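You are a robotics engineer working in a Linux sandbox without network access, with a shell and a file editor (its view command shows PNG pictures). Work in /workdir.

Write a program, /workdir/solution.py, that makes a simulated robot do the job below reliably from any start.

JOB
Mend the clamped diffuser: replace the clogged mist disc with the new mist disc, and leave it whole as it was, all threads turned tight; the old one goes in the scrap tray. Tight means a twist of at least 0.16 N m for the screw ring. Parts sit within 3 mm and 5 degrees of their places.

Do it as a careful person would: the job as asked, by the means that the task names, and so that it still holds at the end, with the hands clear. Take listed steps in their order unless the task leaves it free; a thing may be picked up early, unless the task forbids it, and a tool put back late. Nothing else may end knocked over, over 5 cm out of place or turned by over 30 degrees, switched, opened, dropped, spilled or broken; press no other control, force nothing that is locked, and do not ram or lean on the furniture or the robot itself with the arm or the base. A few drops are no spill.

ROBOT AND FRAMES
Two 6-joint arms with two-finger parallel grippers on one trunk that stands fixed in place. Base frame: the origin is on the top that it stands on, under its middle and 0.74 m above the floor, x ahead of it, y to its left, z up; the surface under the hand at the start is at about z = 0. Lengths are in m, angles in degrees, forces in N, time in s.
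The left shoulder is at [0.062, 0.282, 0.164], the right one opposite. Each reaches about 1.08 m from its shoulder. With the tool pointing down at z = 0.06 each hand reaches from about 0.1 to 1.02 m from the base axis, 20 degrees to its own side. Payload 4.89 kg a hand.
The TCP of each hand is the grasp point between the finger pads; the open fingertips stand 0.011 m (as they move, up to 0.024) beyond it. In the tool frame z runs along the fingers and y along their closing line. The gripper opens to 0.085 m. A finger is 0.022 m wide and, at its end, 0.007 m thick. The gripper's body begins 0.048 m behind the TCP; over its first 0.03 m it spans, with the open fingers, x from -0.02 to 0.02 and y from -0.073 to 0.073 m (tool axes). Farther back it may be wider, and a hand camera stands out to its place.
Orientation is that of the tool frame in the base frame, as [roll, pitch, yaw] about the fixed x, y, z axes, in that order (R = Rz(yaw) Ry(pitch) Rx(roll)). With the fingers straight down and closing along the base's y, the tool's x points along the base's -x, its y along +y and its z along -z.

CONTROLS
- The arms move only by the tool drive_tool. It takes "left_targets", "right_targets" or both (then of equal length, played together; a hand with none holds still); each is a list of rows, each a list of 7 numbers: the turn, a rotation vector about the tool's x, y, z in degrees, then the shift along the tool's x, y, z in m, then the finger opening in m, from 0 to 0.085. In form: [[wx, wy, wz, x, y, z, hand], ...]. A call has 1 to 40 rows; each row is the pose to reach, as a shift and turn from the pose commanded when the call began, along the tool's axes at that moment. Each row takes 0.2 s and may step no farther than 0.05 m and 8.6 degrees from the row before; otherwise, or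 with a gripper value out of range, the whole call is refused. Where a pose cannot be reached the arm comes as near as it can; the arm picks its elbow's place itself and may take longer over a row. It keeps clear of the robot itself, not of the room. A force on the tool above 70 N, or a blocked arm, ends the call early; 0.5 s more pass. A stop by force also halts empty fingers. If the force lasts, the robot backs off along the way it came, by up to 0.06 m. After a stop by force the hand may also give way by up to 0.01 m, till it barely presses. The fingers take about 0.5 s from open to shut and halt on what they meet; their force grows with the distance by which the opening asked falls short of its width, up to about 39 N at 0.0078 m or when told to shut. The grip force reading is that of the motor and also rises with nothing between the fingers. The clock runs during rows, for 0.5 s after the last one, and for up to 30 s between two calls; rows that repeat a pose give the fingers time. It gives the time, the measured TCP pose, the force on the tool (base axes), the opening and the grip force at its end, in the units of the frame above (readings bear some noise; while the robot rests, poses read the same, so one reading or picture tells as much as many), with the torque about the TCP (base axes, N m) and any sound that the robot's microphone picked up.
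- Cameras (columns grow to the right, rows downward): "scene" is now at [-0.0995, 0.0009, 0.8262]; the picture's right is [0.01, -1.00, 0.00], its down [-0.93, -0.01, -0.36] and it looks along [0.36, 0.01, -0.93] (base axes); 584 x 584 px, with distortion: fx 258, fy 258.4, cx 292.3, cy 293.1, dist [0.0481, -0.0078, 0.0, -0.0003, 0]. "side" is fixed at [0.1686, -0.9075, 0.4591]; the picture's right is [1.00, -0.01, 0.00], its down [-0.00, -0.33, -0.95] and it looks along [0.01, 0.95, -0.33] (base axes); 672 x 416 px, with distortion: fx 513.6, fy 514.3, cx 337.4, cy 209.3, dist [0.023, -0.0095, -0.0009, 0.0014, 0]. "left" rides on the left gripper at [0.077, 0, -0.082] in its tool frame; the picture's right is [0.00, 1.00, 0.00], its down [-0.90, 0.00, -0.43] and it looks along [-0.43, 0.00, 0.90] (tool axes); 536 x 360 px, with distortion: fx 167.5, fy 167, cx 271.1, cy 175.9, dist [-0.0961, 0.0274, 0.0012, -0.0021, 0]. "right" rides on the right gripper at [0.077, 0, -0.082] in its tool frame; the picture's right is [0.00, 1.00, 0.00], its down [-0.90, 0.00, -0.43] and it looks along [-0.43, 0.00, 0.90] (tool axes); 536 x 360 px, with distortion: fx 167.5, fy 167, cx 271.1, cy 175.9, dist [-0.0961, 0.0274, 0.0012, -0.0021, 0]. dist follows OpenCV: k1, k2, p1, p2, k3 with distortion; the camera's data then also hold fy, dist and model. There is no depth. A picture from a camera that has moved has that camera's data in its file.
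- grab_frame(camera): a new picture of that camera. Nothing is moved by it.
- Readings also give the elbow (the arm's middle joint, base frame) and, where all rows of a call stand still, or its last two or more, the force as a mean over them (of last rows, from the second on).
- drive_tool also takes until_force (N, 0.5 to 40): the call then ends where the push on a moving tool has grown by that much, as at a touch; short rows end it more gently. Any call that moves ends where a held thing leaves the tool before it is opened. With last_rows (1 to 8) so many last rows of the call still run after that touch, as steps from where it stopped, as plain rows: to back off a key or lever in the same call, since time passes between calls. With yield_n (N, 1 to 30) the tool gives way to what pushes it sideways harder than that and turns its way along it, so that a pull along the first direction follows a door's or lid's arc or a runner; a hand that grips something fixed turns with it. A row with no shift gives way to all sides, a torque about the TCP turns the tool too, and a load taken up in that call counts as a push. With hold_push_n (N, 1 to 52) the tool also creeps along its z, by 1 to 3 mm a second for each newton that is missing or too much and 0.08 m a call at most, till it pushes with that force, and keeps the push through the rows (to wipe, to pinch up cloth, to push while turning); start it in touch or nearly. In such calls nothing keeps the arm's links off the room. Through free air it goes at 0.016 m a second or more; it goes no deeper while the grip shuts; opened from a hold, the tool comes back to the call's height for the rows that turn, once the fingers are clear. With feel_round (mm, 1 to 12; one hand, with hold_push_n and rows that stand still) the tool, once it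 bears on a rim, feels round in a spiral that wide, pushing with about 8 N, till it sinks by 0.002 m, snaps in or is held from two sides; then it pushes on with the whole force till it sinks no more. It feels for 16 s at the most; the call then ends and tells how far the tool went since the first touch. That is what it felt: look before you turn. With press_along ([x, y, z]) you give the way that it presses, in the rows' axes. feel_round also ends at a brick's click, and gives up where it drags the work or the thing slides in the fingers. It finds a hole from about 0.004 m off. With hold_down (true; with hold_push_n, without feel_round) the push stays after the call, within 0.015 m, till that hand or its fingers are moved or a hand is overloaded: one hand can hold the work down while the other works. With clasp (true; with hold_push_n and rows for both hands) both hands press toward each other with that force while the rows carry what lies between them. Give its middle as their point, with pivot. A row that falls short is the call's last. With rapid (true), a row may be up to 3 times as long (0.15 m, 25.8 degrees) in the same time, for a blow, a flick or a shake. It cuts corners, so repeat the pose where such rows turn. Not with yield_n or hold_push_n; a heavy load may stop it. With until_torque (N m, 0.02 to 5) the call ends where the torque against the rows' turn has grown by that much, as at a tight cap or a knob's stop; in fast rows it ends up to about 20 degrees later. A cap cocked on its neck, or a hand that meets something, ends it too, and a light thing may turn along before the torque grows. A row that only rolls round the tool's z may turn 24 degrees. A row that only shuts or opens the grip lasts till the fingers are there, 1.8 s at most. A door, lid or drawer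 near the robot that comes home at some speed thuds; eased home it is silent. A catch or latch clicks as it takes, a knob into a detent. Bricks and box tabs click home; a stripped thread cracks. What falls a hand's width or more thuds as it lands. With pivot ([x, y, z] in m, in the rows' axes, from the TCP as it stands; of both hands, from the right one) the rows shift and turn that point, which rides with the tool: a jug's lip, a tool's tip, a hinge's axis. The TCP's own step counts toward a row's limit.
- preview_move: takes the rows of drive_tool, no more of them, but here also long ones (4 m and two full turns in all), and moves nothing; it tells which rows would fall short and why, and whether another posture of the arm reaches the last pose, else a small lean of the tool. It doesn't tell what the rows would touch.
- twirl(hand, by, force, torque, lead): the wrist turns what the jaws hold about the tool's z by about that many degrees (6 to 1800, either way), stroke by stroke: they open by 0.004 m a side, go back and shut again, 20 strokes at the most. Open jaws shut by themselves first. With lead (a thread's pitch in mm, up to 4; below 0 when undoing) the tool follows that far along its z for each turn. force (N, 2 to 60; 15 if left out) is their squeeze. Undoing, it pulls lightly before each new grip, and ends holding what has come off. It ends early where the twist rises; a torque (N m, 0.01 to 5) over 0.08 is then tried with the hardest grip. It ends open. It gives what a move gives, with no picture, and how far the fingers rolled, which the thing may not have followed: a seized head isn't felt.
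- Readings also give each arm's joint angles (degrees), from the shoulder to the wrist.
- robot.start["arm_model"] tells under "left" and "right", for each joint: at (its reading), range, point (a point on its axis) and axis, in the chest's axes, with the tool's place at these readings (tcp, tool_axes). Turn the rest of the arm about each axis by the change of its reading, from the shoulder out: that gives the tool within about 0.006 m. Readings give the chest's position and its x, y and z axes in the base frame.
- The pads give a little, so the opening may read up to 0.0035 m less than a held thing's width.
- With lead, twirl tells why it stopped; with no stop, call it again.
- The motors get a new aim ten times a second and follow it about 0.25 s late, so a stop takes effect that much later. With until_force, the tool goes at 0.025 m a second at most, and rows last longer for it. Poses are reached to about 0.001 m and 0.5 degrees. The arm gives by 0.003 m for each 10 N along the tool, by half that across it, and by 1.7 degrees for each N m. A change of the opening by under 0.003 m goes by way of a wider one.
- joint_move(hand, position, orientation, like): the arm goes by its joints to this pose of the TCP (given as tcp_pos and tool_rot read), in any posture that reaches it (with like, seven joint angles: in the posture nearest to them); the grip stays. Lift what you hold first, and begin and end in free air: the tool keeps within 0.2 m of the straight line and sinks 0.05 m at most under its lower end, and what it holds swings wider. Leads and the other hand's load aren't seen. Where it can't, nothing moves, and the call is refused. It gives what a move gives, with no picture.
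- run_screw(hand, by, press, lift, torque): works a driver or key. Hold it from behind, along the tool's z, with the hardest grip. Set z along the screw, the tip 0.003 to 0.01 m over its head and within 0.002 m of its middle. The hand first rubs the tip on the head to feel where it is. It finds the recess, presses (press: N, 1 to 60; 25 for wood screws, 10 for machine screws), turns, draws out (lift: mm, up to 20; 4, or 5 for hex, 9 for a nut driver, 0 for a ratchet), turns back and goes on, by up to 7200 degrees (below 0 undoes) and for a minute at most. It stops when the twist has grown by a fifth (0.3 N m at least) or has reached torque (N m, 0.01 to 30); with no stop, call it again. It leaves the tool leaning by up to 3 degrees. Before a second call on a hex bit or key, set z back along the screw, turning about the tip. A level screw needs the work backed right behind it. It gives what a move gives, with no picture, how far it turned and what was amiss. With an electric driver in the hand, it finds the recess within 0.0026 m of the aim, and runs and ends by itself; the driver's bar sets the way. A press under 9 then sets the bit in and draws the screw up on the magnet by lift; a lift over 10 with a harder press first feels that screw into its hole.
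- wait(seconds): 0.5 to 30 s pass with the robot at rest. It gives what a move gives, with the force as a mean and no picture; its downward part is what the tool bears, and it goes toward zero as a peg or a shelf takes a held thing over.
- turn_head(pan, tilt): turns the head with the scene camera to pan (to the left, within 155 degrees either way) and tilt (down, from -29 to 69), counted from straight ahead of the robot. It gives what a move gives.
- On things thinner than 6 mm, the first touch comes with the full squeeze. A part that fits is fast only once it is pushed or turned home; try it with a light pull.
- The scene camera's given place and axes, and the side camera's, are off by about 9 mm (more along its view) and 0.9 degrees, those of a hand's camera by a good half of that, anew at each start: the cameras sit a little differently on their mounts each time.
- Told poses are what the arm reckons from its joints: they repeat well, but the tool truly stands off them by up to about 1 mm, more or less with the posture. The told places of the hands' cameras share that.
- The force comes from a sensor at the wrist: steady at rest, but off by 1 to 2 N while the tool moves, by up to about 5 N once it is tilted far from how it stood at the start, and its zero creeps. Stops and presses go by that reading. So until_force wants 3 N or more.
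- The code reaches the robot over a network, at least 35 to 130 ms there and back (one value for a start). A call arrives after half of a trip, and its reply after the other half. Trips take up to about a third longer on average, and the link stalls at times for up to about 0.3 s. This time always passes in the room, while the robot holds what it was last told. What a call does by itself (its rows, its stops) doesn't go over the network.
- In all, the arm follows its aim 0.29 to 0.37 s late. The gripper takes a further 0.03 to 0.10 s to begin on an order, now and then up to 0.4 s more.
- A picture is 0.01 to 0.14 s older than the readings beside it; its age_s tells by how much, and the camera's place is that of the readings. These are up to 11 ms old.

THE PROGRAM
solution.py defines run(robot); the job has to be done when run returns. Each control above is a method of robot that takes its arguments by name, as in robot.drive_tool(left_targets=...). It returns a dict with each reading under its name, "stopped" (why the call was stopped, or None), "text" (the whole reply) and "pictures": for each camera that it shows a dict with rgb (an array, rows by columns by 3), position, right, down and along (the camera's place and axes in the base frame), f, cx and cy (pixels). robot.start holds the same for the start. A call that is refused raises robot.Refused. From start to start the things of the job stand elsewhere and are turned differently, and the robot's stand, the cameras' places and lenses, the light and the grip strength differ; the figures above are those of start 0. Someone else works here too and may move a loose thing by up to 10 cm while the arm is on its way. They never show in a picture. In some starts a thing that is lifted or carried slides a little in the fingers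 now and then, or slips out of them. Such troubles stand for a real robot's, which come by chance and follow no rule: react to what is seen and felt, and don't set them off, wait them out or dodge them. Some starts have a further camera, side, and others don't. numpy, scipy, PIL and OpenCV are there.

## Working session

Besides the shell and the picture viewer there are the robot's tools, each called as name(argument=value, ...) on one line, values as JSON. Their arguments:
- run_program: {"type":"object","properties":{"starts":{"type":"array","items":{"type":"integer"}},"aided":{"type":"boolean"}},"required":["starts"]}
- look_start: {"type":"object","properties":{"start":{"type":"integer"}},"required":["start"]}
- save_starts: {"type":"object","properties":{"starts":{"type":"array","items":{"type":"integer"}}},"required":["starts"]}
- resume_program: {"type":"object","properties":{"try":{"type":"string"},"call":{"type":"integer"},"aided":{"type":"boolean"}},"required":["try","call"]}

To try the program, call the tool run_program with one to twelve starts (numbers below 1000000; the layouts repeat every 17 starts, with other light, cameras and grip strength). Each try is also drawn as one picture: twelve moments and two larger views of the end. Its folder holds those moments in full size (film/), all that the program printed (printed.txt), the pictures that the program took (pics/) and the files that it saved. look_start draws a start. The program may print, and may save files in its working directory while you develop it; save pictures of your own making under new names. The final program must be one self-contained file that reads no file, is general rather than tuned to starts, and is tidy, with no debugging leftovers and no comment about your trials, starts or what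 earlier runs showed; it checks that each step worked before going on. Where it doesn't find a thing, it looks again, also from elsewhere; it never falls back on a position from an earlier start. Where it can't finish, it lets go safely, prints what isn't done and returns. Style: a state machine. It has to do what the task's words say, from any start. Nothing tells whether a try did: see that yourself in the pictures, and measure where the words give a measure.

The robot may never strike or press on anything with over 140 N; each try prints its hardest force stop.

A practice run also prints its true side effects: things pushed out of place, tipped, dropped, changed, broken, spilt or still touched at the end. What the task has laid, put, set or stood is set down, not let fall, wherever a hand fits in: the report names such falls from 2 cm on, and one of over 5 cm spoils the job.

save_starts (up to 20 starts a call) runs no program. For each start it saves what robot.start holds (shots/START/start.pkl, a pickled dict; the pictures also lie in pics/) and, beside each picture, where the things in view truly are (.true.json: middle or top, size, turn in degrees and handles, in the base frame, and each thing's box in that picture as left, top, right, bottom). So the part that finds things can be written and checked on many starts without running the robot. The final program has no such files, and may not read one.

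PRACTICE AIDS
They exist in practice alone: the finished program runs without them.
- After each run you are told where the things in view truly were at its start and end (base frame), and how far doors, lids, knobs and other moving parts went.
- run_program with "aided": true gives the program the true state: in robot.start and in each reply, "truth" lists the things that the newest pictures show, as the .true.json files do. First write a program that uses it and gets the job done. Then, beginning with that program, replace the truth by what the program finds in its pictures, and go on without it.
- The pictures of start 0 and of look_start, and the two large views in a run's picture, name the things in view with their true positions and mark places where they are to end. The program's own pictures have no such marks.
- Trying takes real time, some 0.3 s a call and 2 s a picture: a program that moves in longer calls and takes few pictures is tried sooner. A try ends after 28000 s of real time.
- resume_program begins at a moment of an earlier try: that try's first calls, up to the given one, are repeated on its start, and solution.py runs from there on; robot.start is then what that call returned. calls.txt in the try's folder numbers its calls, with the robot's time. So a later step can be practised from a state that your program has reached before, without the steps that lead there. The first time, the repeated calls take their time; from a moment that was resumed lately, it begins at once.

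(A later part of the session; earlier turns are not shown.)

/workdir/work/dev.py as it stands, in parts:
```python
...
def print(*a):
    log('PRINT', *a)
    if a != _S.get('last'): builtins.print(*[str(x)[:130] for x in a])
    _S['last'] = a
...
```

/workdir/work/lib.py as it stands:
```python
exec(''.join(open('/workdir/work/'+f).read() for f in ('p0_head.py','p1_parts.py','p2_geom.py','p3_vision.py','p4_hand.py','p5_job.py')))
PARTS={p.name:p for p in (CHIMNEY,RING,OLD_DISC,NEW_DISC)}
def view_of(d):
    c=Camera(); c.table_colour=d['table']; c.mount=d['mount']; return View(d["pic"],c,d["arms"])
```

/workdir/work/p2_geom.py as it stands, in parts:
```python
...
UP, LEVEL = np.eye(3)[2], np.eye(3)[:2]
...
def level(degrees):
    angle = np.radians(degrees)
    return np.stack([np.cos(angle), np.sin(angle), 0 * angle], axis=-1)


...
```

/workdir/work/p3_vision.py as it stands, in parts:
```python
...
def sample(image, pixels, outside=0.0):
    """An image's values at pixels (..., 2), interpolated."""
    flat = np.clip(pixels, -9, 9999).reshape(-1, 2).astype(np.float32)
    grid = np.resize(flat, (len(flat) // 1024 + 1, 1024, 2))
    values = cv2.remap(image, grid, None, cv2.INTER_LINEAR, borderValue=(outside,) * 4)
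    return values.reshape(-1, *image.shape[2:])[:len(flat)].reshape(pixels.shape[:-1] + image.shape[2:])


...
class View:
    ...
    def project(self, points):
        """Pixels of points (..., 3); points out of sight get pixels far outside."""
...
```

run_program(starts=[0,1,2,3,4,5,6,7,9,12,27,28], aided=true)

```text
start 0: the program ran to its end; ended at 867 s after 300 calls; force stops 0; side effects: none; picture: runs/018_start0/film.png
truly, at the start (base frame, m): mist disc middle [0.049, 0.184, 0.009], turned -109.0 degrees; diffuser chimney middle [0.12, 0.05, 0.108], turned -90.0 degrees; scrap tray top [0.17, -0.23, 0.004], turned -94.0 degrees; kitchen roll middle [0.51, 0.36, 0.115], turned -50.0 degrees; leaflet middle [0.377, -0.037, 0.133], turned -88.0 degrees
truly, at the end (base frame, m): mist disc middle [0.12, 0.05, 0.089], turned 176.0 degrees; screw ring middle [0.12, 0.05, 0.09], turned -105.0 degrees; diffuser chimney middle [0.12, 0.05, 0.108], turned 79.0 degrees; clogged mist disc middle [0.169, -0.234, 0.013], turned -114.0 degrees; scrap tray top [0.17, -0.23, 0.004], turned -94.0 degrees; kitchen roll middle [0.51, 0.36, 0.115], turned -50.0 degrees; bean tin middle [0.1, -1.07, 0.025], turned -82.0 degrees
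While taking off the chimney: TEST DROP chimney.
While putting in the new disc: the new disc slipped out of the fingers.
While putting in the new disc: TEST DROP new disc.
The diffuser is mended.

start 1: the program ran to its end; ended at 629 s after 206 calls; force stops 0; side effects: none; picture: runs/018_start1/film.png
truly, at the start (base frame, m): mist disc middle [0.211, 0.233, 0.009], turned 60.0 degrees; screw ring middle [0.12, 0.05, 0.09], turned -90.0 degrees; diffuser chimney middle [0.12, 0.05, 0.108], turned -90.0 degrees; scrap tray top [0.17, -0.23, 0.004], turned -94.0 degrees; kitchen roll middle [0.51, 0.36, 0.115], turned -50.0 degrees; leaflet middle [0.428, 0.007, 0.133], turned -105.0 degrees
truly, at the end (base frame, m): mist disc middle [0.119, 0.05, 0.089], turned -5.0 degrees; screw ring middle [0.12, 0.05, 0.09], turned -101.0 degrees; diffuser chimney middle [0.12, 0.051, 0.108], turned -96.0 degrees; clogged mist disc middle [0.166, -0.233, 0.013], turned -140.0 degrees; scrap tray top [0.17, -0.23, 0.004], turned -94.0 degrees; kitchen roll middle [0.51, 0.36, 0.115], turned -50.0 degrees; bean tin middle [0.1, -1.07, 0.025], turned -82.0 degrees
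While taking off the chimney: the left arm found no way through.
While putting in the new disc: TEST DROP new disc.
The diffuser is mended.

start 2: the program ran to its end; ended at 902 s after 313 calls; force stops 0; side effects: none; picture: runs/018_start2/film.png
truly, at the start (base frame, m): mist disc middle [0.03, 0.195, 0.009], turned -145.0 degrees; screw ring middle [0.12, 0.15, 0.09], turned -90.0 degrees; diffuser chimney middle [0.12, 0.15, 0.108], turned -90.0 degrees; clogged mist disc middle [0.12, 0.15, 0.089], turned -90.0 degrees; scrap tray top [0.17, -0.13, 0.004], turned -94.0 degrees; kitchen roll middle [0.51, 0.46, 0.115], turned -50.0 degrees; leaflet middle [0.402, 0.09, 0.133], turned -101.0 degrees
truly, at the end (base frame, m): mist disc middle [0.12, 0.15, 0.089], turned -101.0 degrees; screw ring middle [0.12, 0.15, 0.09], turned -20.0 degrees; diffuser chimney middle [0.12, 0.15, 0.108], turned 85.0 degrees; clogged mist disc middle [0.17, -0.132, 0.013], turned -122.0 degrees; scrap tray top [0.17, -0.13, 0.004], turned -94.0 degrees; kitchen roll middle [0.51, 0.46, 0.115], turned -50.0 degrees; bean tin middle [0.1, -0.97, 0.025], turned -82.0 degrees
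While taking off the chimney: TEST DROP chimney.
While taking off the chimney: the left arm found no way through.
While putting in the new disc: TEST DROP new disc.
The diffuser is mended.

start 3: the program ran to its end; ended at 546 s after 200 calls; force stops 0; side effects: mist chimney on the floor; picture: runs/018_start3/film.png
truly, at the start (base frame, m): mist disc middle [0.063, 0.298, 0.009], turned -77.0 degrees; screw ring middle [0.07, 0.1, 0.09], turned -90.0 degrees; diffuser chimney middle [0.07, 0.1, 0.108], turned -90.0 degrees; clogged mist disc middle [0.07, 0.1, 0.089], turned -90.0 degrees; scrap tray top [0.12, -0.18, 0.004], turned -94.0 degrees; kitchen roll middle [0.46, 0.41, 0.115], turned -50.0 degrees; leaflet middle [0.339, 0.022, 0.133], turned -105.0 degrees
truly, at the end (base frame, m): mist disc middle [0.063, 0.298, 0.009], turned -77.0 degrees; screw ring middle [0.07, 0.1, 0.09], turned -90.0 degrees; diffuser chimney middle [0.299, 0.699, -0.713], turned -71.0 degrees; clogged mist disc middle [0.07, 0.1, 0.089], turned -90.0 degrees; scrap tray top [0.12, -0.18, 0.004], turned -94.0 degrees; kitchen roll middle [0.46, 0.41, 0.115], turned -50.0 degrees; bean tin middle [0.05, -1.02, 0.025], turned -82.0 degrees
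While taking off the chimney: TEST DROP chimney.
While taking off the chimney: the chimney is nowhere to be found.
Not done: taking off the chimney; unscrewing the ring; putting the clogged disc in the scrap tray; putting in the new disc; settin

start 4: the program ran to its end; ended at 610 s after 192 calls; force stops 0; side effects: none; picture: runs/018_start4/film.png
truly, at the start (base frame, m): mist disc middle [0.264, -0.387, 0.009], turned 28.0 degrees; screw ring middle [0.08, -0.15, 0.09], turned 90.0 degrees; diffuser chimney middle [0.08, -0.15, 0.108], turned 90.0 degrees; clogged mist disc middle [0.08, -0.15, 0.089], turned 90.0 degrees; scrap tray top [0.03, 0.13, 0.004], turned 86.0 degrees
truly, at the end (base frame, m): mist disc middle [0.098, -0.323, 0.009], turned 11.0 degrees; screw ring middle [0.22, -0.2, 0.011], turned 114.0 degrees; diffuser chimney middle [0.221, -0.1, 0.032], turned 45.0 degrees; clogged mist disc middle [0.028, 0.132, 0.013], turned 106.0 degrees; scrap tray top [0.03, 0.13, 0.004], turned 86.0 degrees
While taking off the chimney: the right arm found no way through.
While putting in the new disc: TEST DROP new disc.
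While putting in the new disc: the new disc is nowhere to be found.
Not done: putting in the new disc; setting the ring on its thread; tightening the ring; putting back the chimney.

start 5: the program ran to its end; ended at 126 s after 48 calls; force stops 0; side effects: none; picture: runs/018_start5/film.png
truly, at the start (base frame, m): screw ring middle [0.07, 0.15, 0.09], turned -90.0 degrees; diffuser chimney middle [0.07, 0.15, 0.108], turned -90.0 degrees; clogged mist disc middle [0.07, 0.15, 0.089], turned -90.0 degrees; scrap tray top [0.12, -0.13, 0.004], turned -94.0 degrees; kitchen roll middle [0.46, 0.46, 0.115], turned -50.0 degrees
truly, at the end (base frame, m): mist disc middle [0.133, 0.311, 0.009], turned -174.0 degrees; screw ring middle [0.07, 0.15, 0.09], turned -90.0 degrees; diffuser chimney middle [-0.076, 0.211, 0.027], turned 139.0 degrees; clogged mist disc middle [0.07, 0.15, 0.089], turned -90.0 degrees; scrap tray top [0.12, -0.13, 0.004], turned -94.0 degrees
While taking off the chimney: TEST DROP chimney.
While taking off the chimney: the left arm found no way through.
Not done: taking off the chimney; unscrewing the ring; putting the clogged disc in the scrap tray; putting in the new disc; settin

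start 6: the program ran to its end; ended at 585 s after 195 calls; force stops 0; side effects: none; picture: runs/018_start6/film.png
truly, at the start (base frame, m): mist disc middle [0.221, 0.249, 0.009], turned -121.0 degrees; screw ring middle [0.12, 0.05, 0.09], turned -90.0 degrees; diffuser chimney middle [0.12, 0.05, 0.108], turned -90.0 degrees; clogged mist disc middle [0.12, 0.05, 0.089], turned -90.0 degrees; scrap tray top [0.17, -0.23, 0.004], turned -94.0 degrees; kitchen roll middle [0.51, 0.36, 0.115], turned -50.0 degrees; leaflet middle [0.387, -0.033, 0.133], turned -80.0 degrees
truly, at the end (base frame, m): mist disc middle [0.12, 0.05, 0.089], turned -142.0 degrees; screw ring middle [0.12, 0.05, 0.09], turned -110.0 degrees; diffuser chimney middle [0.121, 0.049, 0.108], turned -90.0 degrees; clogged mist disc middle [0.172, -0.229, 0.013], turned -129.0 degrees; scrap tray top [0.17, -0.23, 0.004], turned -94.0 degrees; kitchen roll middle [0.51, 0.36, 0.115], turned -50.0 degrees; bean tin middle [0.1, -1.07, 0.025], turned -82.0 degrees
While taking off the chimney: the left arm found no way through.
While putting in the new disc: TEST DROP new disc.
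The diffuser is mended.

start 7: the program ran to its end; ended at 873 s after 301 calls; force stops 0; side effects: none; picture: runs/018_start7/film.png
truly, at the start (base frame, m): mist disc middle [0.181, 0.289, 0.009], turned 125.0 degrees; diffuser chimney middle [0.12, 0.15, 0.108], turned -90.0 degrees; scrap tray top [0.17, -0.13, 0.004], turned -94.0 degrees; kitchen roll middle [0.51, 0.46, 0.115], turned -50.0 degrees; leaflet middle [0.385, 0.023, 0.133], turned -94.0 degrees; scrap tray middle [0.17, -0.13, 0.013], turned -94.0 degrees
truly, at the end (base frame, m): mist disc middle [0.119, 0.15, 0.089], turned -82.0 degrees; screw ring middle [0.12, 0.15, 0.09], turned -25.0 degrees; diffuser chimney middle [0.12, 0.15, 0.108], turned -75.0 degrees; clogged mist disc middle [0.169, -0.128, 0.013], turned -112.0 degrees; scrap tray top [0.17, -0.13, 0.004], turned -94.0 degrees; kitchen roll middle [0.51, 0.46, 0.115], turned -50.0 degrees; bean tin middle [0.1, -0.97, 0.025], turned -82.0 degrees
While taking off the chimney: TEST DROP chimney.
While taking off the chimney: the chimney slipped out of the fingers.
While putting in the new disc: TEST DROP new disc.
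The diffuser is mended.

start 9: the program ran to its end; ended at 724 s after 236 calls; force stops 0; side effects: none; picture: runs/018_start9/film.png
truly, at the start (base frame, m): mist disc middle [0.219, -0.151, 0.009], turned 22.0 degrees; screw ring middle [0.13, -0.1, 0.09], turned 90.0 degrees; diffuser chimney middle [0.13, -0.1, 0.108], turned 90.0 degrees; clogged mist disc middle [0.13, -0.1, 0.089], turned 90.0 degrees; scrap tray top [0.08, 0.18, 0.004], turned 86.0 degrees
truly, at the end (base frame, m): mist disc middle [0.13, -0.101, 0.089], turned -130.0 degrees; screw ring middle [0.13, -0.1, 0.09], turned -173.0 degrees; diffuser chimney middle [0.13, -0.101, 0.108], turned 91.0 degrees; clogged mist disc middle [0.078, 0.182, 0.013], turned 97.0 degrees; scrap tray top [0.08, 0.18, 0.004], turned 86.0 degrees
While taking off the chimney: the right arm found no way through.
While putting in the new disc: TEST DROP new disc.
The diffuser is mended.

start 12: the program ran to its end; ended at 522 s after 179 calls; force stops 0; side effects: mist chimney on the floor; picture: runs/018_start12/film.png
truly, at the start (base frame, m): mist disc middle [0.171, 0.174, 0.009], turned 77.0 degrees; screw ring middle [0.07, 0.1, 0.09], turned -90.0 degrees; diffuser chimney middle [0.07, 0.1, 0.108], turned -90.0 degrees; clogged mist disc middle [0.07, 0.1, 0.089], turned -90.0 degrees; scrap tray top [0.12, -0.18, 0.004], turned -94.0 degrees; kitchen roll middle [0.46, 0.41, 0.115], turned -50.0 degrees; leaflet middle [0.369, -0.016, 0.133], turned -85.0 degrees
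truly, at the end (base frame, m): mist disc middle [0.171, 0.174, 0.009], turned 77.0 degrees; screw ring middle [0.07, 0.1, 0.09], turned -90.0 degrees; diffuser chimney middle [-1.139, 0.089, -0.71], turned -168.0 degrees; clogged mist disc middle [0.07, 0.1, 0.089], turned -90.0 degrees; scrap tray top [0.12, -0.18, 0.004], turned -94.0 degrees; kitchen roll middle [0.46, 0.41, 0.115], turned -50.0 degrees; bean tin middle [0.05, -1.02, 0.025], turned -82.0 degrees
While taking off the chimney: TEST DROP chimney.
While taking off the chimney: the chimney is nowhere to be found.
Not done: taking off the chimney; unscrewing the ring; putting the clogged disc in the scrap tray; putting in the new disc; settin

start 27: the program ran to its end; ended at 769 s after 330 calls; force stops 0; side effects: none; picture: runs/018_start27/film.png
truly, at the start (base frame, m): mist disc middle [0.076, 0.237, 0.009], turned -123.0 degrees; screw ring middle [0.07, 0.1, 0.09], turned -90.0 degrees; diffuser chimney middle [0.07, 0.1, 0.108], turned -90.0 degrees; clogged mist disc middle [0.07, 0.1, 0.089], turned -90.0 degrees; scrap tray top [0.12, -0.18, 0.004], turned -94.0 degrees; leaflet middle [0.409, 0.035, 0.133], turned -90.0 degrees; kitchen roll middle [0.46, 0.41, 0.115], turned -50.0 degrees
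truly, at the end (base frame, m): mist disc middle [0.07, 0.1, 0.089], turned -52.0 degrees; screw ring middle [-0.059, 0.072, 0.011], turned 178.0 degrees; diffuser chimney middle [0.18, -0.001, 0.032], turned -170.0 degrees; clogged mist disc middle [0.12, -0.181, 0.013], turned -113.0 degrees; scrap tray top [0.12, -0.18, 0.004], turned -94.0 degrees; kitchen roll middle [0.46, 0.41, 0.115], turned -50.0 degrees; bean tin middle [0.05, -1.02, 0.025], turned -82.0 degrees
While taking off the chimney: TEST DROP chimney.
While putting in the new disc: TEST DROP new disc.
While putting in the new disc: the left arm found no way through.
While setting the ring on its thread: the fingers missed the screw ring.
Not done: setting the ring on its thread; tightening the ring; putting back the chimney.

start 28: the program ran to its end; ended at 3276 s after 1288 calls; force stops 0; side effects: none; picture: runs/018_start28/film.png
truly, at the start (base frame, m): mist disc middle [0.207, 0.1, 0.009], turned -37.0 degrees; screw ring middle [0.12, 0.15, 0.09], turned -90.0 degrees; diffuser chimney middle [0.12, 0.15, 0.108], turned -90.0 degrees; clogged mist disc middle [0.12, 0.15, 0.089], turned -90.0 degrees; scrap tray top [0.17, -0.13, 0.004], turned -94.0 degrees; leaflet middle [0.422, 0.102, 0.133], turned -106.0 degrees; kitchen roll middle [0.51, 0.46, 0.115], turned -50.0 degrees
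truly, at the end (base frame, m): mist disc middle [0.074, 0.009, 0.009], turned -7.0 degrees; screw ring middle [-0.021, 0.16, 0.011], turned -14.0 degrees; diffuser chimney middle [0.26, 0.198, 0.032], turned 102.0 degrees; clogged mist disc middle [0.17, -0.13, 0.013], turned -121.0 degrees; scrap tray top [0.17, -0.131, 0.004], turned -94.0 degrees
While taking off the chimney: TEST DROP chimney.
While putting in the new disc: TEST DROP new disc.
While putting in the new disc: the fingers did not get round the new disc.
While putting in the new disc: the left arm found no way through.
While putting in the new disc: the fingers did not get round the new disc.
Not done: putting in the new disc; setting the ring on its thread; tightening the ring; putting back the chimney.
```

```bash
cd /workdir/runs; for s in 5 1; do echo "=== $s"; sed -n '1,200p' 018_start$s/log.txt | cut -c1-250 | awk '/find_things/{f=1} f' | head -22; done
```

```text
=== 5
   74 find_things  () -> remove_chimney cpu4.8
   74 choose_grasp  (chimney, P[0.0701 0.1502 0.076 ] t0 yNone) -> [ 0.0701  0.1502  0.107  16.9054  0.    ] cpu0.1
   81    locate 14 see [0.0701 0.1504 0.076 ] d [-0.   0.2  0. ] q0.86
   91 lift  (chimney, P[0.0701 0.1504 0.076 ] t0 yNone) -> None cpu0.0
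   91 free_spot  () -> (P[-0.08  0.16  0.  ] t0 yNone, [ -0.08     0.16     0.031  -46.3142  -0.2   ]) cpu1.3
   99 DROP chimney [  -0.0071    0.2624    0.0736 -131.5632   50.    ]
  101 remove_chimney () TROUBLE TEST DROP chimney
  101 PRINT While taking off the chimney: TEST DROP chimney.
  105    NOROUTE left [  -0.0466    0.2174    0.1999 -131.406    49.9   ] [ -0.0466   0.2174   0.1999 -81.9257   0.    ] other [  0.1531  -0.8801   0.3979 -94.8993   0.2   ] [ 0.0538 -1.    ]
  105    NOROUTE left [  -0.0466    0.2174    0.1999 -131.406    49.9   ] [  -0.0466    0.2174    0.1999 -196.9257    0.    ] other [  0.1531  -0.8801   0.3979 -94.8993   0.2   ] [ 0.0538 -1.    ]
  105    NOROUTE left [  -0.0466    0.2174    0.1999 -131.406    49.9   ] [-0.0466  0.2174  0.1999 33.0743  0.    ] other [  0.1531  -0.8801   0.3979 -94.8993   0.2   ] [ 0.0538 -1.    ]
  105    sightings 14 []
  116    NOROUTE left [  -0.0469    0.218     0.3298 -131.5234   50.    ] [ 0.5287  0.448   0.4    20.      0.    ] other [  0.5306  -0.449    0.3995 -20.1998   0.1   ] [0.048  0.2224]
  116 search (chimney) TROUBLE the left arm found no way through
  116 remove_chimney () TROUBLE the left arm found no way through
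  116 PRINT While taking off the chimney: the left arm found no way through.
  118    NOROUTE left [  -0.0471    0.218     0.3593 -131.5234   50.    ] [ -0.0471   0.218    0.3593 -82.0528   0.    ] other [  0.5306  -0.449    0.3995 -20.1998   0.1   ] [ 0.0436 -1.    ]
  118    NOROUTE left [  -0.0471    0.218     0.3593 -131.5234   50.    ] [  -0.0471    0.218     0.3593 -197.0528    0.    ] other [  0.5306  -0.449    0.3995 -20.1998   0.1   ] [ 0.0436 -1.    ]
  118    NOROUTE left [  -0.0471    0.218     0.3593 -131.5234   50.    ] [-0.0471  0.218   0.3593 32.9472  0.    ] other [  0.5306  -0.449    0.3995 -20.1998   0.1   ] [ 0.0436 -1.    ]
  118    sightings 14 []
  118    NOROUTE left [  -0.0471    0.218     0.3593 -131.5234   50.    ] [ 0.5287  0.448   0.4    20.      0.    ] other [  0.5306  -0.449    0.3995 -20.1998   0.1   ] [0.0436 0.2224]
  118 search (chimney) TROUBLE the left arm found no way through
=== 1
   76 find_things  () -> remove_chimney cpu4.9
   76 choose_grasp  (chimney, P[0.1193 0.0504 0.076 ] t0 yNone) -> [0.1193 0.0504 0.107  0.0868 0.    ] cpu0.1
   83    locate 14 see [0.1194 0.0501 0.076 ] d [ 0.1 -0.3  0. ] q0.85
   94 lift  (chimney, P[0.1194 0.0501 0.076 ] t0 yNone) -> None cpu0.0
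   94 free_spot  () -> (P[0.26 0.1  0.  ] t0 yNone, [ 0.2599  0.1     0.031  -7.1951 -0.2   ]) cpu1.1
   94    NOROUTE left [0.1194 0.0498 0.1527 0.2    0.    ] [   0.0402    0.1649    0.0736 -150.4261   50.    ] other [  0.1545  -0.8801   0.4014 -94.7995  -0.1   ] [0.0057 0.0415]
   94 remove_chimney () TROUBLE the left arm found no way through
   94 PRINT While taking off the chimney: the left arm found no way through.
   98 free_spot  () -> (P[0.26 0.1  0.  ] t0 yNone, [ 0.2599  0.1     0.031  -7.1951 -0.2   ]) cpu1.1
  105    stop left [0.2612, 0.0992, 0.0315] [-0.6, -0.8, 0.7] 0.0595 stopped in row 11 (left hand): touch  
  106    stop left [0.2607, 0.1001, 0.0313] [0.0, -0.6, 0.7] 0.0595 stopped in row 3 (left hand): touch  
  110 remove_chimney  () -> remove_ring cpu1.2
  110 choose_grasp  (screw ring, P[0.1193 0.0504 0.079 ] t0 yNone) -> [0.1193 0.0504 0.1075 0.0868 0.    ] cpu0.1
  116       truth 15 diffuser chimney ([0.262, 0.1, 0.032], 0)
  116       truth 15 clogged mist disc ([0.12, 0.05, 0.089], 0)
  116    locate 15 see [0.1194 0.0502 0.079 ] d [ 0.1 -0.1  0. ] q0.88
  222    stop left [0.1192, 0.0504, 0.119] [-0.6, -0.2, -0.7] 0.0459 it has come off its thread and is still held -360.0 
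  226 lift  (screw ring, P[0.1192 0.0504 0.0905] t0 yNone) -> None cpu0.0
  226 free_spot  () -> (P[ 0.24 -0.02  0.  ] t0 yNone, [ 0.24   -0.02    0.0285 23.6209 -0.1   ]) cpu1.2
  233    stop left [0.2409, -0.0202, 0.0288] [-0.1, -0.8, 0.7] 0.0459 stopped in row 11 (left hand): touch  
  234    stop left [0.2409, -0.0202, 0.0288] [-0.3, -0.4, 0.6] 0.0459 stopped in row 4 (left hand): touch  
  238 remove_ring  () -> scrap_old_disc cpu1.7
```

```bash
cd /workdir/runs; for s in 27; do echo "=== $s"; grep -v "^ *[0-9]* *locate.*calib" 018_start$s/log.txt | cut -c1-210 | awk '/DROP new/{f=1} f' | head -90; done
```

```text
=== 27
  455 DROP new disc [  0.1043  -0.0398   0.113  155.0123 -38.    ]
  456 insert_new_disc () TROUBLE TEST DROP new disc
  456 PRINT While putting in the new disc: TEST DROP new disc.
  465       truth 37 mist disc ([0.091, -0.037, 0.009], 0)
  477    sightings 39 [[0.08, -0.04, 0.0], [0.54, -0.25, 0.0]]
  487 choose_grasp  (new disc, P[ 0.08 -0.04  0.  ] t0 yNone) -> [  0.0827  -0.0489   0.0329 -73.2007  24.    ] cpu0.3
  497    follow left True [ 0.08   -0.04    0.149  64.4091  0.    ] err [-0.0046  0.0004  0.0028 -0.3098  0.4   ] []
  508    recognise 3 (P[ 0.0914 -0.0367 -0.0002] t0 yNone, 0.4409)
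  508 examine  (new disc, [ 0.08 -0.04  0.  ]) -> None cpu2.3
  508 search  (new disc) -> None cpu2.7
  508 choose_grasp  (new disc, P[ 0.0914 -0.0367 -0.0002] t0 yNone) -> [  0.0941  -0.0456   0.0326 -73.2007  24.    ] cpu0.2
  516    locate 43 see [ 0.0916 -0.0367 -0.0002] d [ 0.2 -0.1  0. ] q0.67
  520    locate 44 see [ 0.0914 -0.0369 -0.0002] d [-0.1 -0.2  0. ] q0.90
  523 lift  (new disc, P[ 0.0916 -0.0367 -0.0002] t0 yNone) -> None cpu0.0
  523 free_spot  () -> (P[0.2 0.1 0. ] t0 yNone, [ 0.2043  0.1081  0.0329 61.7993 23.7   ]) cpu1.1
  523    NOROUTE left [  0.0945  -0.046    0.0522 -72.9     23.7   ] [ 0.2043  0.1081  0.0489 61.7993 23.7   ] other [  0.1546  -0.879    0.4014 -95.1993  -0.2   ] [0.0167 0.0449]
  523 insert_new_disc () TROUBLE the left arm found no way through
  523 PRINT While putting in the new disc: the left arm found no way through.
  527 free_spot  () -> (P[0.24 0.2  0.  ] t0 yNone, [ 0.2443  0.2081  0.0329 61.7993 23.7   ]) cpu1.1
  527    NOROUTE left [  0.0943  -0.0453   0.0824 -72.9     23.8   ] [ 0.2443  0.2081  0.0489 61.7993 23.7   ] other [  0.1546  -0.879    0.4014 -95.1993  -0.2   ] [0.009  0.0315]
  527 insert_new_disc () TROUBLE the left arm found no way through
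  527 PRINT While putting in the new disc: the left arm found no way through.
  531 free_spot  () -> (P[0.2  0.12 0.  ] t0 yNone, [  0.2048   0.1122   0.0329 -58.2007  23.7   ]) cpu1.1
  538    stop left [0.2051, 0.1121, 0.035] [-1.2, 0.2, 1.4] 0.0235 stopped in row 9 (left hand): touch  
  539    stop left [0.2048, 0.1119, 0.0349] [-1.5, -0.1, 1.3] 0.0235 stopped in row 3 (left hand): touch  
  541 choose_grasp  (new disc, P[0.2  0.12 0.  ] t0 yNone) -> [  0.2      0.12     0.0335 -58.3211   0.    ] cpu0.3
  544       truth 45 mist disc ([0.199, 0.12, 0.009], 0)
  544    locate 45 see [0.2001 0.1204 0.    ] d [0.1 0.4 0. ] q0.72
  547    locate 46 see [0.2    0.1206 0.    ] d [-0.1  0.2  0. ] q0.99
  551 lift  (new disc, P[0.2001 0.1204 0.    ] t0 yNone) -> None cpu0.0
  553       truth 47 mist disc ([0.07, 0.099, 0.108], 1)
  553    locate 47 watch_load [0.0706 0.0994 0.0981] d [ 0.3  0.1 -3.2] q0.63
  558    stop left [0.0701, 0.0999, 0.1166] [-0.7, 0.0, 1.0] 0.0231 stopped in row 9 (left hand): touch  
  560    stop left [0.0701, 0.0998, 0.1166] [-0.6, 0.0, 1.8] 0.0231 stopped in row 3 (left hand): touch  
  560       truth 48 mist disc ([0.07, 0.1, 0.089], 1)
  560    locate 48 watch_load [0.0705 0.1001 0.0797] d [-0.1 -0.   0.2] q0.73
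  568    locate 50 inspect [0.0701 0.0999 0.0794] d [-0.5 -0.1 -4.6] q0.76
  568 inspect  (new disc) -> [-0.0005 -0.0001 -0.0006] cpu0.4
  568 insert_new_disc  () -> set_on_ring cpu2.3
  568 choose_grasp  (screw ring, P[-0.06  0.16  0.  ] t0 yNone) -> [ -0.06     0.16     0.0285 -12.       0.    ] cpu0.3
  572       truth 51 screw ring ([-0.059, 0.072, 0.011], 0)
  572    locate 51 see [-0.0845  0.1467  0.    ] d [-24.5 -13.3   0. ] q0.13
  592    sightings 54 [[-0.05, 0.07, 0.0], [0.02, 0.15, 0.0], [0.07, 0.13, 0.08], [0.05, 0.08, 0.08]]
  592 choose_grasp  (screw ring, P[-0.05  0.07  0.  ] t0 yNone) -> [ -0.0535   0.0754   0.0285 -57.     -24.    ] cpu0.2
  594    NOROUTE left [-0.0496  0.0698  0.2317 48.901   0.2   ] [  -0.05      0.07      0.231  -221.0246    0.    ] other [  0.1546  -0.879    0.4014 -95.1993  -0.2   ] [0.0063 0.007 ]
  594 examine  (screw ring, [-0.05  0.07  0.  ]) -> None cpu1.0
  594 choose_grasp  (screw ring, P[0.02 0.15 0.  ] t0 yNone) -> [   0.02      0.15      0.0285 -207.        0.    ] cpu0.2
  594    NOROUTE left [-0.0496  0.0698  0.2317 48.901   0.2   ] [ 0.02    0.15    0.131  65.9753  0.    ] other [  0.1546  -0.879    0.4014 -95.1993  -0.2   ] [0.0063 0.0266]
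  607    recognise 3 (P[0.0457 0.1655 0.011 ] t87 y-90, 0.3980)
  607 examine  (screw ring, [0.02 0.15 0.  ]) -> None cpu5.1
  607 choose_grasp  (screw ring, P[0.07 0.13 0.08] t0 yNone) -> [ 0.07    0.13    0.1085 86.1002  0.    ] cpu0.1
  626    recognise 4 (P[0.0706 0.1011 0.0753] t0 yNone, 0.5044)
  626 examine  (screw ring, [0.07 0.13 0.08]) -> None cpu6.1
  626 search  (screw ring) -> None cpu12.5
  626 choose_grasp  (screw ring, P[0.0706 0.1011 0.0753] t0 yNone) -> [ 0.0706  0.1011  0.1038 86.1002  0.    ] cpu0.1
  634    locate 63 see [0.0702 0.1003 0.0753] d [-0.4 -0.8  0. ] q0.47
  655    sightings 66 [[-0.06, 0.07, 0.0], [0.06, 0.08, 0.08], [-0.15, 0.14, 0.0], [-0.15, 0.19, 0.0]]
  655 choose_grasp  (screw ring, P[-0.06  0.07  0.  ] t0 yNone) -> [ -0.062    0.0761   0.0285 -72.     -24.    ] cpu0.2
  655    NOROUTE left [ 0.0703  0.1012  0.1995 51.8993 -0.1   ] [  -0.06      0.07      0.231  -222.6916    0.    ] other [  0.1546  -0.879    0.4014 -95.1993  -0.2   ] [0.022  0.0064]
  655 examine  (screw ring, [-0.06  0.07  0.  ]) -> None cpu1.3
  655 choose_grasp  (screw ring, P[0.06 0.08 0.08] t0 yNone) -> [ 0.06    0.08    0.1085 86.1002  0.    ] cpu0.1
  669    recognise 4 (P[0.0703 0.0991 0.0755] t0 yNone, 0.4882)
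  669 examine  (screw ring, [0.06 0.08 0.08]) -> None cpu4.5
  669 search  (screw ring) -> None cpu6.2
  669 choose_grasp  (screw ring, P[0.0703 0.0991 0.0755] t0 yNone) -> [ 0.0703  0.0991  0.104  86.1002  0.    ] cpu0.0
  684    locate 71 see [0.0701 0.1    0.0755] d [-0.2  0.9  0. ] q0.50
  689 lift (screw ring, P[0.0701 0.1    0.0755] t0 yNone) TROUBLE the fingers missed the screw ring
  689 set_on_ring () TROUBLE the fingers missed the screw ring
  689 PRINT While setting the ring on its thread: the fingers missed the screw ring.
  692 choose_grasp  (screw ring, P[0.0701 0.1    0.0755] t0 yNone) -> [ 0.0701  0.1     0.104  86.1002  0.    ] cpu0.1
  694    locate 72 see [0.0701 0.0999 0.0755] d [ 0.1 -0.   0. ] q0.51
  699 lift (screw ring, P[0.0701 0.0999 0.0755] t0 yNone) TROUBLE the fingers missed the screw ring
  699 set_on_ring () TROUBLE the fingers missed the screw ring
  699 PRINT While setting the ring on its thread: the fingers missed the screw ring.
  702 choose_grasp  (screw ring, P[0.0701 0.0999 0.0755] t0 yNone) -> [ 0.0701  0.0999  0.104  86.1002  0.    ] cpu0.1
  704    locate 73 see [0.0702 0.1001 0.0755] d [0.1 0.2 0. ] q0.53
  710 lift (screw ring, P[0.0702 0.1001 0.0755] t0 yNone) TROUBLE the fingers missed the screw ring
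  710 set_on_ring () TROUBLE the fingers missed the screw ring
  710 PRINT While setting the ring on its thread: the fingers missed the screw ring.
  712 choose_grasp  (screw ring, P[0.0702 0.1001 0.0755] t0 yNone) -> [ 0.0702  0.1001  0.104  86.1002  0.    ] cpu0.1
  715    locate 74 see [0.0703 0.1    0.0755] d [ 0.1 -0.1  0. ] q0.53
  720 lift (screw ring, P[0.0703 0.1    0.0755] t0 yNone) TROUBLE the fingers missed the screw ring
  720 set_on_ring () TROUBLE the fingers missed the screw ring
  720 PRINT While setting the ring on its thread: the fingers missed the screw ring.
  722 choose_grasp  (screw ring, P[0.0703 0.1    0.0755] t0 yNone) -> [ 0.0703  0.1     0.104  86.1002  0.    ] cpu0.0
  725    locate 75 see [0.0702 0.1001 0.0755] d [-0.1  0.   0. ] q0.53
  730 lift (screw ring, P[0.0702 0.1001 0.0755] t0 yNone) TROUBLE the fingers missed the screw ring
  730 set_on_ring () TROUBLE the fingers missed the screw ring
  730 PRINT While setting the ring on its thread: the fingers missed the screw ring.
  732 choose_grasp  (screw ring, P[0.0702 0.1001 0.0755] t0 yNone) -> [ 0.0702  0.1001  0.104  86.1002  0.    ] cpu0.1
```

```bash
cd /workdir/runs; for s in 4; do echo "=== $s"; grep -v "^ *[0-9]* *locate.*calib" 018_start$s/log.txt | cut -c1-200 | awk '/DROP new/{f=1} f' | head -30; done; for s in 28; do echo "=== $s"; grep -v "^ *[0-9]* *locate.*calib" 018_start$s/log.txt | cut -c1-200 | awk '/DROP new/{f=1} f' | head -40; done
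```

```text
=== 4
  343 DROP new disc [  0.1014  -0.2698   0.113  -90.6777 -38.    ]
  344 insert_new_disc () TROUBLE TEST DROP new disc
  344 PRINT While putting in the new disc: TEST DROP new disc.
  353       truth 26 mist disc ([0.098, -0.323, 0.009], 0)
  365    sightings 28 [[0.11, -0.32, 0.0], [-0.08, 0.48, 0.0]]
  376 choose_grasp  (new disc, P[ 0.11 -0.32  0.  ] t0 yNone) -> [   0.1134   -0.3114    0.0329 -111.6003  -24.    ] cpu0.2
  376 examine  (new disc, [ 0.11 -0.32  0.  ]) -> None cpu0.2
  376 choose_grasp (new disc, P[-0.08  0.48  0.  ] t0 yNone) TROUBLE no hand has room to take the new disc
  376 examine (new disc, [-0.08  0.48  0.  ]) TROUBLE no hand has room to take the new disc
  426    sightings 36 [[0.1, -0.31, 0.0]]
  426 choose_grasp  (new disc, P[ 0.1  -0.31  0.  ] t0 yNone) -> [   0.1055   -0.3025    0.0329 -126.6003  -24.    ] cpu0.3
  445    recognise 2 (P[ 0.0968 -0.3256  0.0041] t17 y79, 0.0962)
  445 examine  (new disc, [ 0.1  -0.31  0.  ]) -> None cpu2.8
  448    follow left False [   0.1002   -0.3099    0.33   -121.4      -0.1   ] err [ 0.0001  0.0004 -0.0962  0.1     0.    ] ['left hand out of reach, approached as far as the arm can: row 3 (row 3: t
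  448    NOROUTE right [  0.1517  -0.8804   0.396  -95.3974   0.5   ] [  0.5287  -0.448    0.4    -20.       0.    ] other [   0.1003   -0.3095    0.2338 -121.3      -0.1   ] [ 0.0055 -0.0971]
  504    sightings 46 [[0.1, -0.31, 0.0]]
  504 choose_grasp  (new disc, P[ 0.1  -0.31  0.  ] t0 yNone) -> [   0.1055   -0.3025    0.0329 -126.6003  -24.    ] cpu0.2
  523    recognise 2 (P[ 0.0971 -0.3263  0.0023] t20 y84, 0.1689)
  523 examine  (new disc, [ 0.1  -0.31  0.  ]) -> None cpu2.2
  526    follow left False [   0.0997   -0.3097    0.33   -121.2002   -0.1   ] err [ 0.0001 -0.0001 -0.0967  0.      0.    ] ['left hand out of reach, approached as far as the arm can: row 3 (row 3: t
  526    NOROUTE right [  0.152   -0.8792   0.3997 -95.2997   0.2   ] [  0.5287  -0.448    0.4    -20.       0.    ] other [   0.0998   -0.3098    0.2333 -121.2002   -0.1   ] [ 0.0044 -0.0974]
  581    sightings 56 [[0.1, -0.31, 0.0]]
  581 choose_grasp  (new disc, P[ 0.1  -0.31  0.  ] t0 yNone) -> [   0.1055   -0.3025    0.0329 -126.6003  -24.    ] cpu0.3
  600    recognise 2 (P[ 0.0974 -0.3251  0.0047] t22 y78, 0.1754)
  600 examine  (new disc, [ 0.1  -0.31  0.  ]) -> None cpu2.8
  600 PRINT While putting in the new disc: the new disc is nowhere to be found.
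  603    follow left True [ 0.1002 -0.3096  0.2395 58.4    -0.    ] err [-0.0001 -0.0001 -0.0059 -0.1     0.    ] ['left hand out of reach, approached as far as the arm can: row 2 (row 2: the arm woul
  610    follow left True [ 0.5287  0.448   0.4    20.      0.    ] err [-0.0041  0.003  -0.0015  0.4     0.2   ] []
  610 PRINT Not done: putting in the new disc; setting the ring on its thread; tightening the ring; putting back the chimney.
=== 28
  514 DROP new disc [ 0.0988  0.0098  0.0715  1.801  50.    ]
  515 insert_new_disc () TROUBLE TEST DROP new disc
  515 PRINT While putting in the new disc: TEST DROP new disc.
  524       truth 42 mist disc ([0.074, 0.009, 0.009], 0)
  537    sightings 44 [[0.08, 0.0, 0.0], [0.6, -0.19, 0.0], [0.6, -0.23, 0.0]]
  537 choose_grasp  (new disc, P[0.08 0.   0.  ] t0 yNone) -> [ 0.0893  0.0003  0.0329  1.801  24.    ] cpu0.2
  551    recognise 4 (P[ 0.0745  0.009  -0.0005] t0 yNone, 0.4556)
  551 examine  (new disc, [0.08 0.   0.  ]) -> None cpu2.8
  551 search  (new disc) -> None cpu3.1
  551 choose_grasp  (new disc, P[ 0.0745  0.009  -0.0005] t0 yNone) -> [ 0.0838  0.0093  0.0324  1.801  24.    ] cpu0.2
  563    locate 49 see [ 0.0977 -0.0064 -0.0005] d [ 23.2 -15.4   0. ] q0.17
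  583    sightings 52 [[0.08, 0.02, 0.0], [0.6, -0.24, 0.0]]
  583 choose_grasp  (new disc, P[0.08 0.02 0.  ] t0 yNone) -> [ 0.0893  0.0203  0.0329  1.801  24.    ] cpu0.3
  597    recognise 4 (P[ 0.0748  0.0088 -0.    ] t0 yNone, 0.4688)
  597 examine  (new disc, [0.08 0.02 0.  ]) -> None cpu3.6
  597 search  (new disc) -> None cpu4.0
  597 choose_grasp  (new disc, P[ 0.0748  0.0088 -0.    ] t0 yNone) -> [ 0.0841  0.0091  0.0328  1.801  24.    ] cpu0.2
  610    locate 57 see [ 0.0973 -0.0065 -0.    ] d [ 22.5 -15.3   0. ] q0.16
  630    sightings 60 [[0.08, 0.02, 0.0], [0.6, -0.25, 0.0]]
  630 choose_grasp  (new disc, P[0.08 0.02 0.  ] t0 yNone) -> [ 0.0893  0.0203  0.0329  1.801  24.    ] cpu0.2
  644    recognise 4 (P[0.0748 0.0089 0.    ] t0 yNone, 0.4455)
  644 examine  (new disc, [0.08 0.02 0.  ]) -> None cpu3.2
  644 search  (new disc) -> None cpu3.5
  644 choose_grasp  (new disc, P[0.0748 0.0089 0.    ] t0 yNone) -> [ 0.0841  0.0092  0.0329  1.801  24.    ] cpu0.2
  656    locate 65 see [0.0768 0.0334 0.    ] d [ 1.9 24.4  0. ] q0.17
  676    sightings 68 [[0.07, 0.02, 0.0], [0.6, -0.26, 0.0], [0.6, -0.18, 0.0]]
  676 choose_grasp  (new disc, P[0.07 0.02 0.  ] t0 yNone) -> [ 0.0793  0.0203  0.0329  1.801  24.    ] cpu0.2
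  690    recognise 4 (P[ 0.0746  0.0091 -0.0004] t0 yNone, 0.4586)
  690 examine  (new disc, [0.07 0.02 0.  ]) -> None cpu2.7
  690 search  (new disc) -> None cpu3.1
  690 choose_grasp  (new disc, P[ 0.0746  0.0091 -0.0004] t0 yNone) -> [ 0.0839  0.0094  0.0325  1.801  24.    ] cpu0.2
  702    locate 73 see [ 0.0749  0.0375 -0.0004] d [ 0.3 28.4  0. ] q0.27
  722    sightings 76 [[0.07, 0.02, 0.0], [0.59, -0.24, 0.0]]
  722 choose_grasp  (new disc, P[0.07 0.02 0.  ] t0 yNone) -> [ 0.0793  0.0203  0.0329  1.801  24.    ] cpu0.3
  737    recognise 4 (P[0.0747 0.0091 0.0001] t0 yNone, 0.3861)
  737 examine  (new disc, [0.07 0.02 0.  ]) -> None cpu3.5
  737 choose_grasp (new disc, P[ 0.59 -0.24  0.  ] t0 yNone) TROUBLE no hand has room to take the new disc
  737 examine (new disc, [ 0.59 -0.24  0.  ]) TROUBLE no hand has room to take the new disc
  798    sightings 88 [[0.08, 0.01, 0.0], [0.6, -0.41, 0.0], [0.6, -0.34, 0.0], [0.6, -0.2, 0.0]]
  798 choose_grasp  (new disc, P[0.08 0.01 0.  ] t0 yNone) -> [ 0.0893  0.0103  0.0329  1.801  24.    ] cpu0.2
```

```bash
cd /workdir/runs; for s in 0 7; do echo "=== $s"; grep -v "^ *[0-9]* *locate.*calib\|choose_grasp\|  stop.*row [34] " 018_start$s/log.txt | cut -c1-170 | awk '/DROP chim/{f=1} /remove_chimney  \(\) ->/{f=0} f' | head -34; done; grep -h "recognise" -B0 018_start{0,1,2,6,7,9}/log.txt | cut -c1-100
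```

```text
=== 0
  100 DROP chimney [   0.0784   -0.0995    0.0724 -117.2937   50.    ]
  102 remove_chimney () TROUBLE TEST DROP chimney
  102 PRINT While taking off the chimney: TEST DROP chimney.
  109       truth 15 diffuser chimney ([0.053, -0.165, 0.027], 118)
  113       truth 16 clogged mist disc ([0.12, 0.05, 0.089], 0)
  122    sightings 17 [[0.06, -0.16, 0.0], [0.13, -0.02, 0.0], [-0.1, -0.15, 0.0], [0.27, 0.01, 0.0]]
  160    calib [0.12   0.0491 0.    ] q0.91 [ 3.1  3.1 -3.6 -4.1 -9.1 -3. ]
  177    recognise 4 (P[ 0.0598 -0.154   0.019 ] t118 y-119, 0.7009)
  177 examine  (chimney, [ 0.06 -0.16  0.  ]) -> None cpu11.4
  177 search  (chimney) -> None cpu11.8
  207    locate 27 see [ 0.0672 -0.1409  0.0425] d [0.5 0.8 0. ] q0.70
  217 lift  (chimney, P[ 0.0604 -0.1532  0.019 ] t118 y-119) -> None cpu0.0
  217 free_spot  () -> (P[0.18   0.22   0.0135] t90 y31, [  0.1727   0.2155   0.0396  31.4007 -27.655 ]) cpu1.0
  226    stop left [0.1732, 0.2144, 0.041] [0.9, -0.4, -0.9] 0.0588 stopped in row 10 (left hand): touch  
  239       truth 28 diffuser chimney ([0.195, 0.228, 0.029], 90)
  239    locate 28 see [0.1694 0.2116 0.0295] d [ 3.1 -0.1  0. ] q0.76
  250 lift  (chimney, P[0.1831 0.2199 0.0135] t90 y31) -> None cpu0.0
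  250 free_spot  () -> (P[0.16 0.18 0.  ] t0 yNone, [ 0.1678  0.1847  0.0276 31.1535 50.1   ]) cpu1.3
  263    stop left [0.1667, 0.185, 0.0299] [-1.7, -1.4, 1.9] 0.0588 stopped in row 9 (left hand): touch  
  272       truth 29 diffuser chimney ([0.159, 0.181, 0.032], 0)
  272    locate 29 see [0.1595 0.1803 0.    ] d [-0.5  0.3  0. ] q0.96
  278    locate 30 see [0.159  0.1802 0.    ] d [-0.5 -0.1  0. ] q0.85
  282 lift  (chimney, P[0.1595 0.1803 0.    ] t0 yNone) -> None cpu0.0
  282 free_spot  () -> (P[0.2  0.18 0.  ] t0 yNone, [ 0.2    0.18   0.031 31.206  0.   ]) cpu1.2
  287    stop left [0.2003, 0.18, 0.0309] [-0.1, 0.2, 0.1] 0.0588 stopped in row 10 (left hand): touch  
=== 7
  102 DROP chimney [   0.0419    0.2633    0.0736 -136.7001   50.    ]
  104 remove_chimney () TROUBLE TEST DROP chimney
  104 PRINT While taking off the chimney: TEST DROP chimney.
  108    NOROUTE left [  -0.0021    0.2236    0.1998 -136.7234   50.    ] [ -0.0021   0.2236   0.1998 -66.9645   0.    ] other [  0.1527  -0.8797   0.4007 -95.3     -0.2 
  108    NOROUTE left [  -0.0021    0.2236    0.1998 -136.7234   50.    ] [  -0.0021    0.2236    0.1998 -181.9645    0.    ] other [  0.1527  -0.8797   0.4007 -95.3     
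  108    NOROUTE left [  -0.0021    0.2236    0.1998 -136.7234   50.    ] [-0.0021  0.2236  0.1998 48.0355  0.    ] other [  0.1527  -0.8797   0.4007 -95.3     -0.2   ] [
  108    sightings 14 []
  130       truth 15 diffuser chimney ([0.007, 0.143, 0.027], 118)
  171    sightings 22 [[0.02, 0.14, 0.0], [0.16, 0.13, 0.0], [-0.1, 0.18, 0.0], [-0.1, 0.35, 0.0]]
  195    recognise 4 (P[0.0196 0.138  0.0182] t118 y159, 0.6932)
  195 examine  (chimney, [0.02 0.14 0.  ]) -> None cpu7.8
  195 search  (chimney) -> None cpu12.8
  209    locate 27 see [0.0327 0.133  0.0417] d [-0.1  0.1  0. ] q0.99
  219    stop left [0.022, 0.1378, 0.0815] [0.2, -1.1, -0.1] 0.0523 stopped in row 7 (left hand): the held thing left the tool  
  219 lift (chimney, P[0.0195 0.1381 0.0182] t118 y159) TROUBLE the chimney slipped out of the fingers
  219 remove_chimney () TROUBLE the chimney slipped out of the fingers
  219 PRINT While taking off the chimney: the chimney slipped out of the fingers.
  228       truth 28 diffuser chimney ([0.011, 0.14, 0.027], 118)
  241    sightings 30 [[0.02, 0.14, 0.0], [0.28, 0.04, 0.0], [0.29, 0.19, 0.0], [-0.1, 0.15, 0.0]]
  256    recognise 4 (P[0.0239 0.1341 0.018 ] t118 y155, 0.7325)
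  256 examine  (chimney, [0.02 0.14 0.  ]) -> None cpu7.4
  256 search  (chimney) -> None cpu7.9
  266    locate 35 see [0.0365 0.128  0.0415] d [-0.1 -0.1  0. ] q0.65
  276 lift  (chimney, P[0.0238 0.1341 0.018 ] t118 y155) -> None cpu0.0
  276 free_spot  () -> (P[0.28   0.34   0.0135] t90 y-111, [   0.2832    0.3481    0.0396 -111.3002  -28.0422]) cpu1.0
  285    stop left [0.2829, 0.3486, 0.0409] [-1.0, -1.7, 1.1] 0.0601 stopped in row 9 (left hand): touch  
  301       truth 36 diffuser chimney ([0.269, 0.329, 0.03], 90)
  301    locate 36 see [0.2802 0.3591 0.0295] d [-5.7  4.2  0. ] q0.72
  311 lift  (chimney, P[0.2743 0.3442 0.0135] t90 y-111) -> None cpu0.0
  311 free_spot  () -> (P[0.2  0.02 0.  ] t0 yNone, [ 0.2033  0.0285  0.0276 68.5939 50.1   ]) cpu1.0
  319    stop left [0.2033, 0.0282, 0.0269] [-1.4, -1.5, 1.7] 0.0589 stopped in row 11 (left hand): touch  
  328       truth 37 diffuser chimney ([0.2, 0.02, 0.032], 0)
  328    locate 37 see [0.2003 0.0203 0.    ] d [0.3 0.3 0. ] q0.93
  334    locate 38 see [0.1998 0.0194 0.    ] d [-0.5 -0.9  0. ] q0.89
  177    recognise 4 (P[ 0.0598 -0.154   0.019 ] t118 y-119, 0.7009)
--
  508    recognise 4 (P[0.057  0.1814 0.0002] t0 yNone, 0.8894)
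--
  585    recognise 4 (P[ 0.1656 -0.0722  0.0027] t90 y-161, 0.6719)
--
  368    recognise 4 (P[ 0.0688 -0.0934  0.0009] t0 yNone, 0.9819)
--
  214    recognise 4 (P[0.0122 0.2297 0.0148] t90 y-136, 0.8131)
--
  593    recognise 4 (P[0.1216 0.0631 0.0026] t163 y98, 0.7449)
--
  354    recognise 4 (P[ 0.142  -0.1345  0.    ] t0 yNone, 0.8577)
--
  195    recognise 4 (P[0.0196 0.138  0.0182] t118 y159, 0.6932)
--
  256    recognise 4 (P[0.0239 0.1341 0.018 ] t118 y155, 0.7325)
--
  635    recognise 4 (P[ 0.133   0.0461 -0.0004] t0 yNone, 0.8256)
--
  408    recognise 4 (P[ 0.2225 -0.3029  0.0004] t180 yNone, 0.9691)
```

```bash
cd /workdir/work; cat > bright.py <<'E'
from lib import *; from fall import P; import glob
R=[];N=[]
for run in sorted(glob.glob('/workdir/runs/01[458]_*')):
    for f in sorted(glob.glob(run+'/*_inspect.pkl')+glob.glob(run+'/*_see.pkl')):
        d=P(f)
        if d['diffuser'] is None or np.linalg.norm(d['pose'][:2]-d['diffuser'][:2])>0.01 or d['pose'][2]>0.16: continue
        t={x['name']:np.array(x['centre']) for x in d['truth'] if 'centre' in x}
        v=view_of(d); light,red,blue=v.tint; usual=np.median(light[v.table]); D=d['diffuser']
        on=lambda n: n in t and np.linalg.norm(t[n][:2]-D[:2])<0.004
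        if on('diffuser chimney') or not d['truth']: continue
        a=level(np.arange(0,360,10)); rim=np.median(sample(light,v.project(D+0.0373*a+0.0833*UP)))
        ring=on('screw ring'); z=t['screw ring'][2]+0.011 if ring else 0.0975
        top=sample(light,v.project(D+0.0165*a+z*UP))
        (R if ring else N).append((np.median(top)/usual,np.median(top)/rim,rim/usual,np.std(top)/np.mean(top)))
np.set_printoptions(precision=2,suppress=True)
for n,x in (('ring',R),('bare',N)): print(n,len(x)); print(np.percentile(x,[0,5,50,95,100],axis=0).T)
E
python3 bright.py
```

```text
ring 167
[[0.72 0.79 0.95 1.16 1.18]
 [0.45 0.47 0.53 0.62 0.69]
 [1.46 1.59 1.77 1.97 2.09]
 [0.02 0.03 0.06 0.11 0.17]]
bare 94
[[0.92 1.04 1.18 1.32 1.41]
 [0.52 0.55 0.63 0.73 0.76]
 [1.66 1.66 1.88 2.1  2.19]
 [0.16 0.2  0.3  0.41 0.45]]
```

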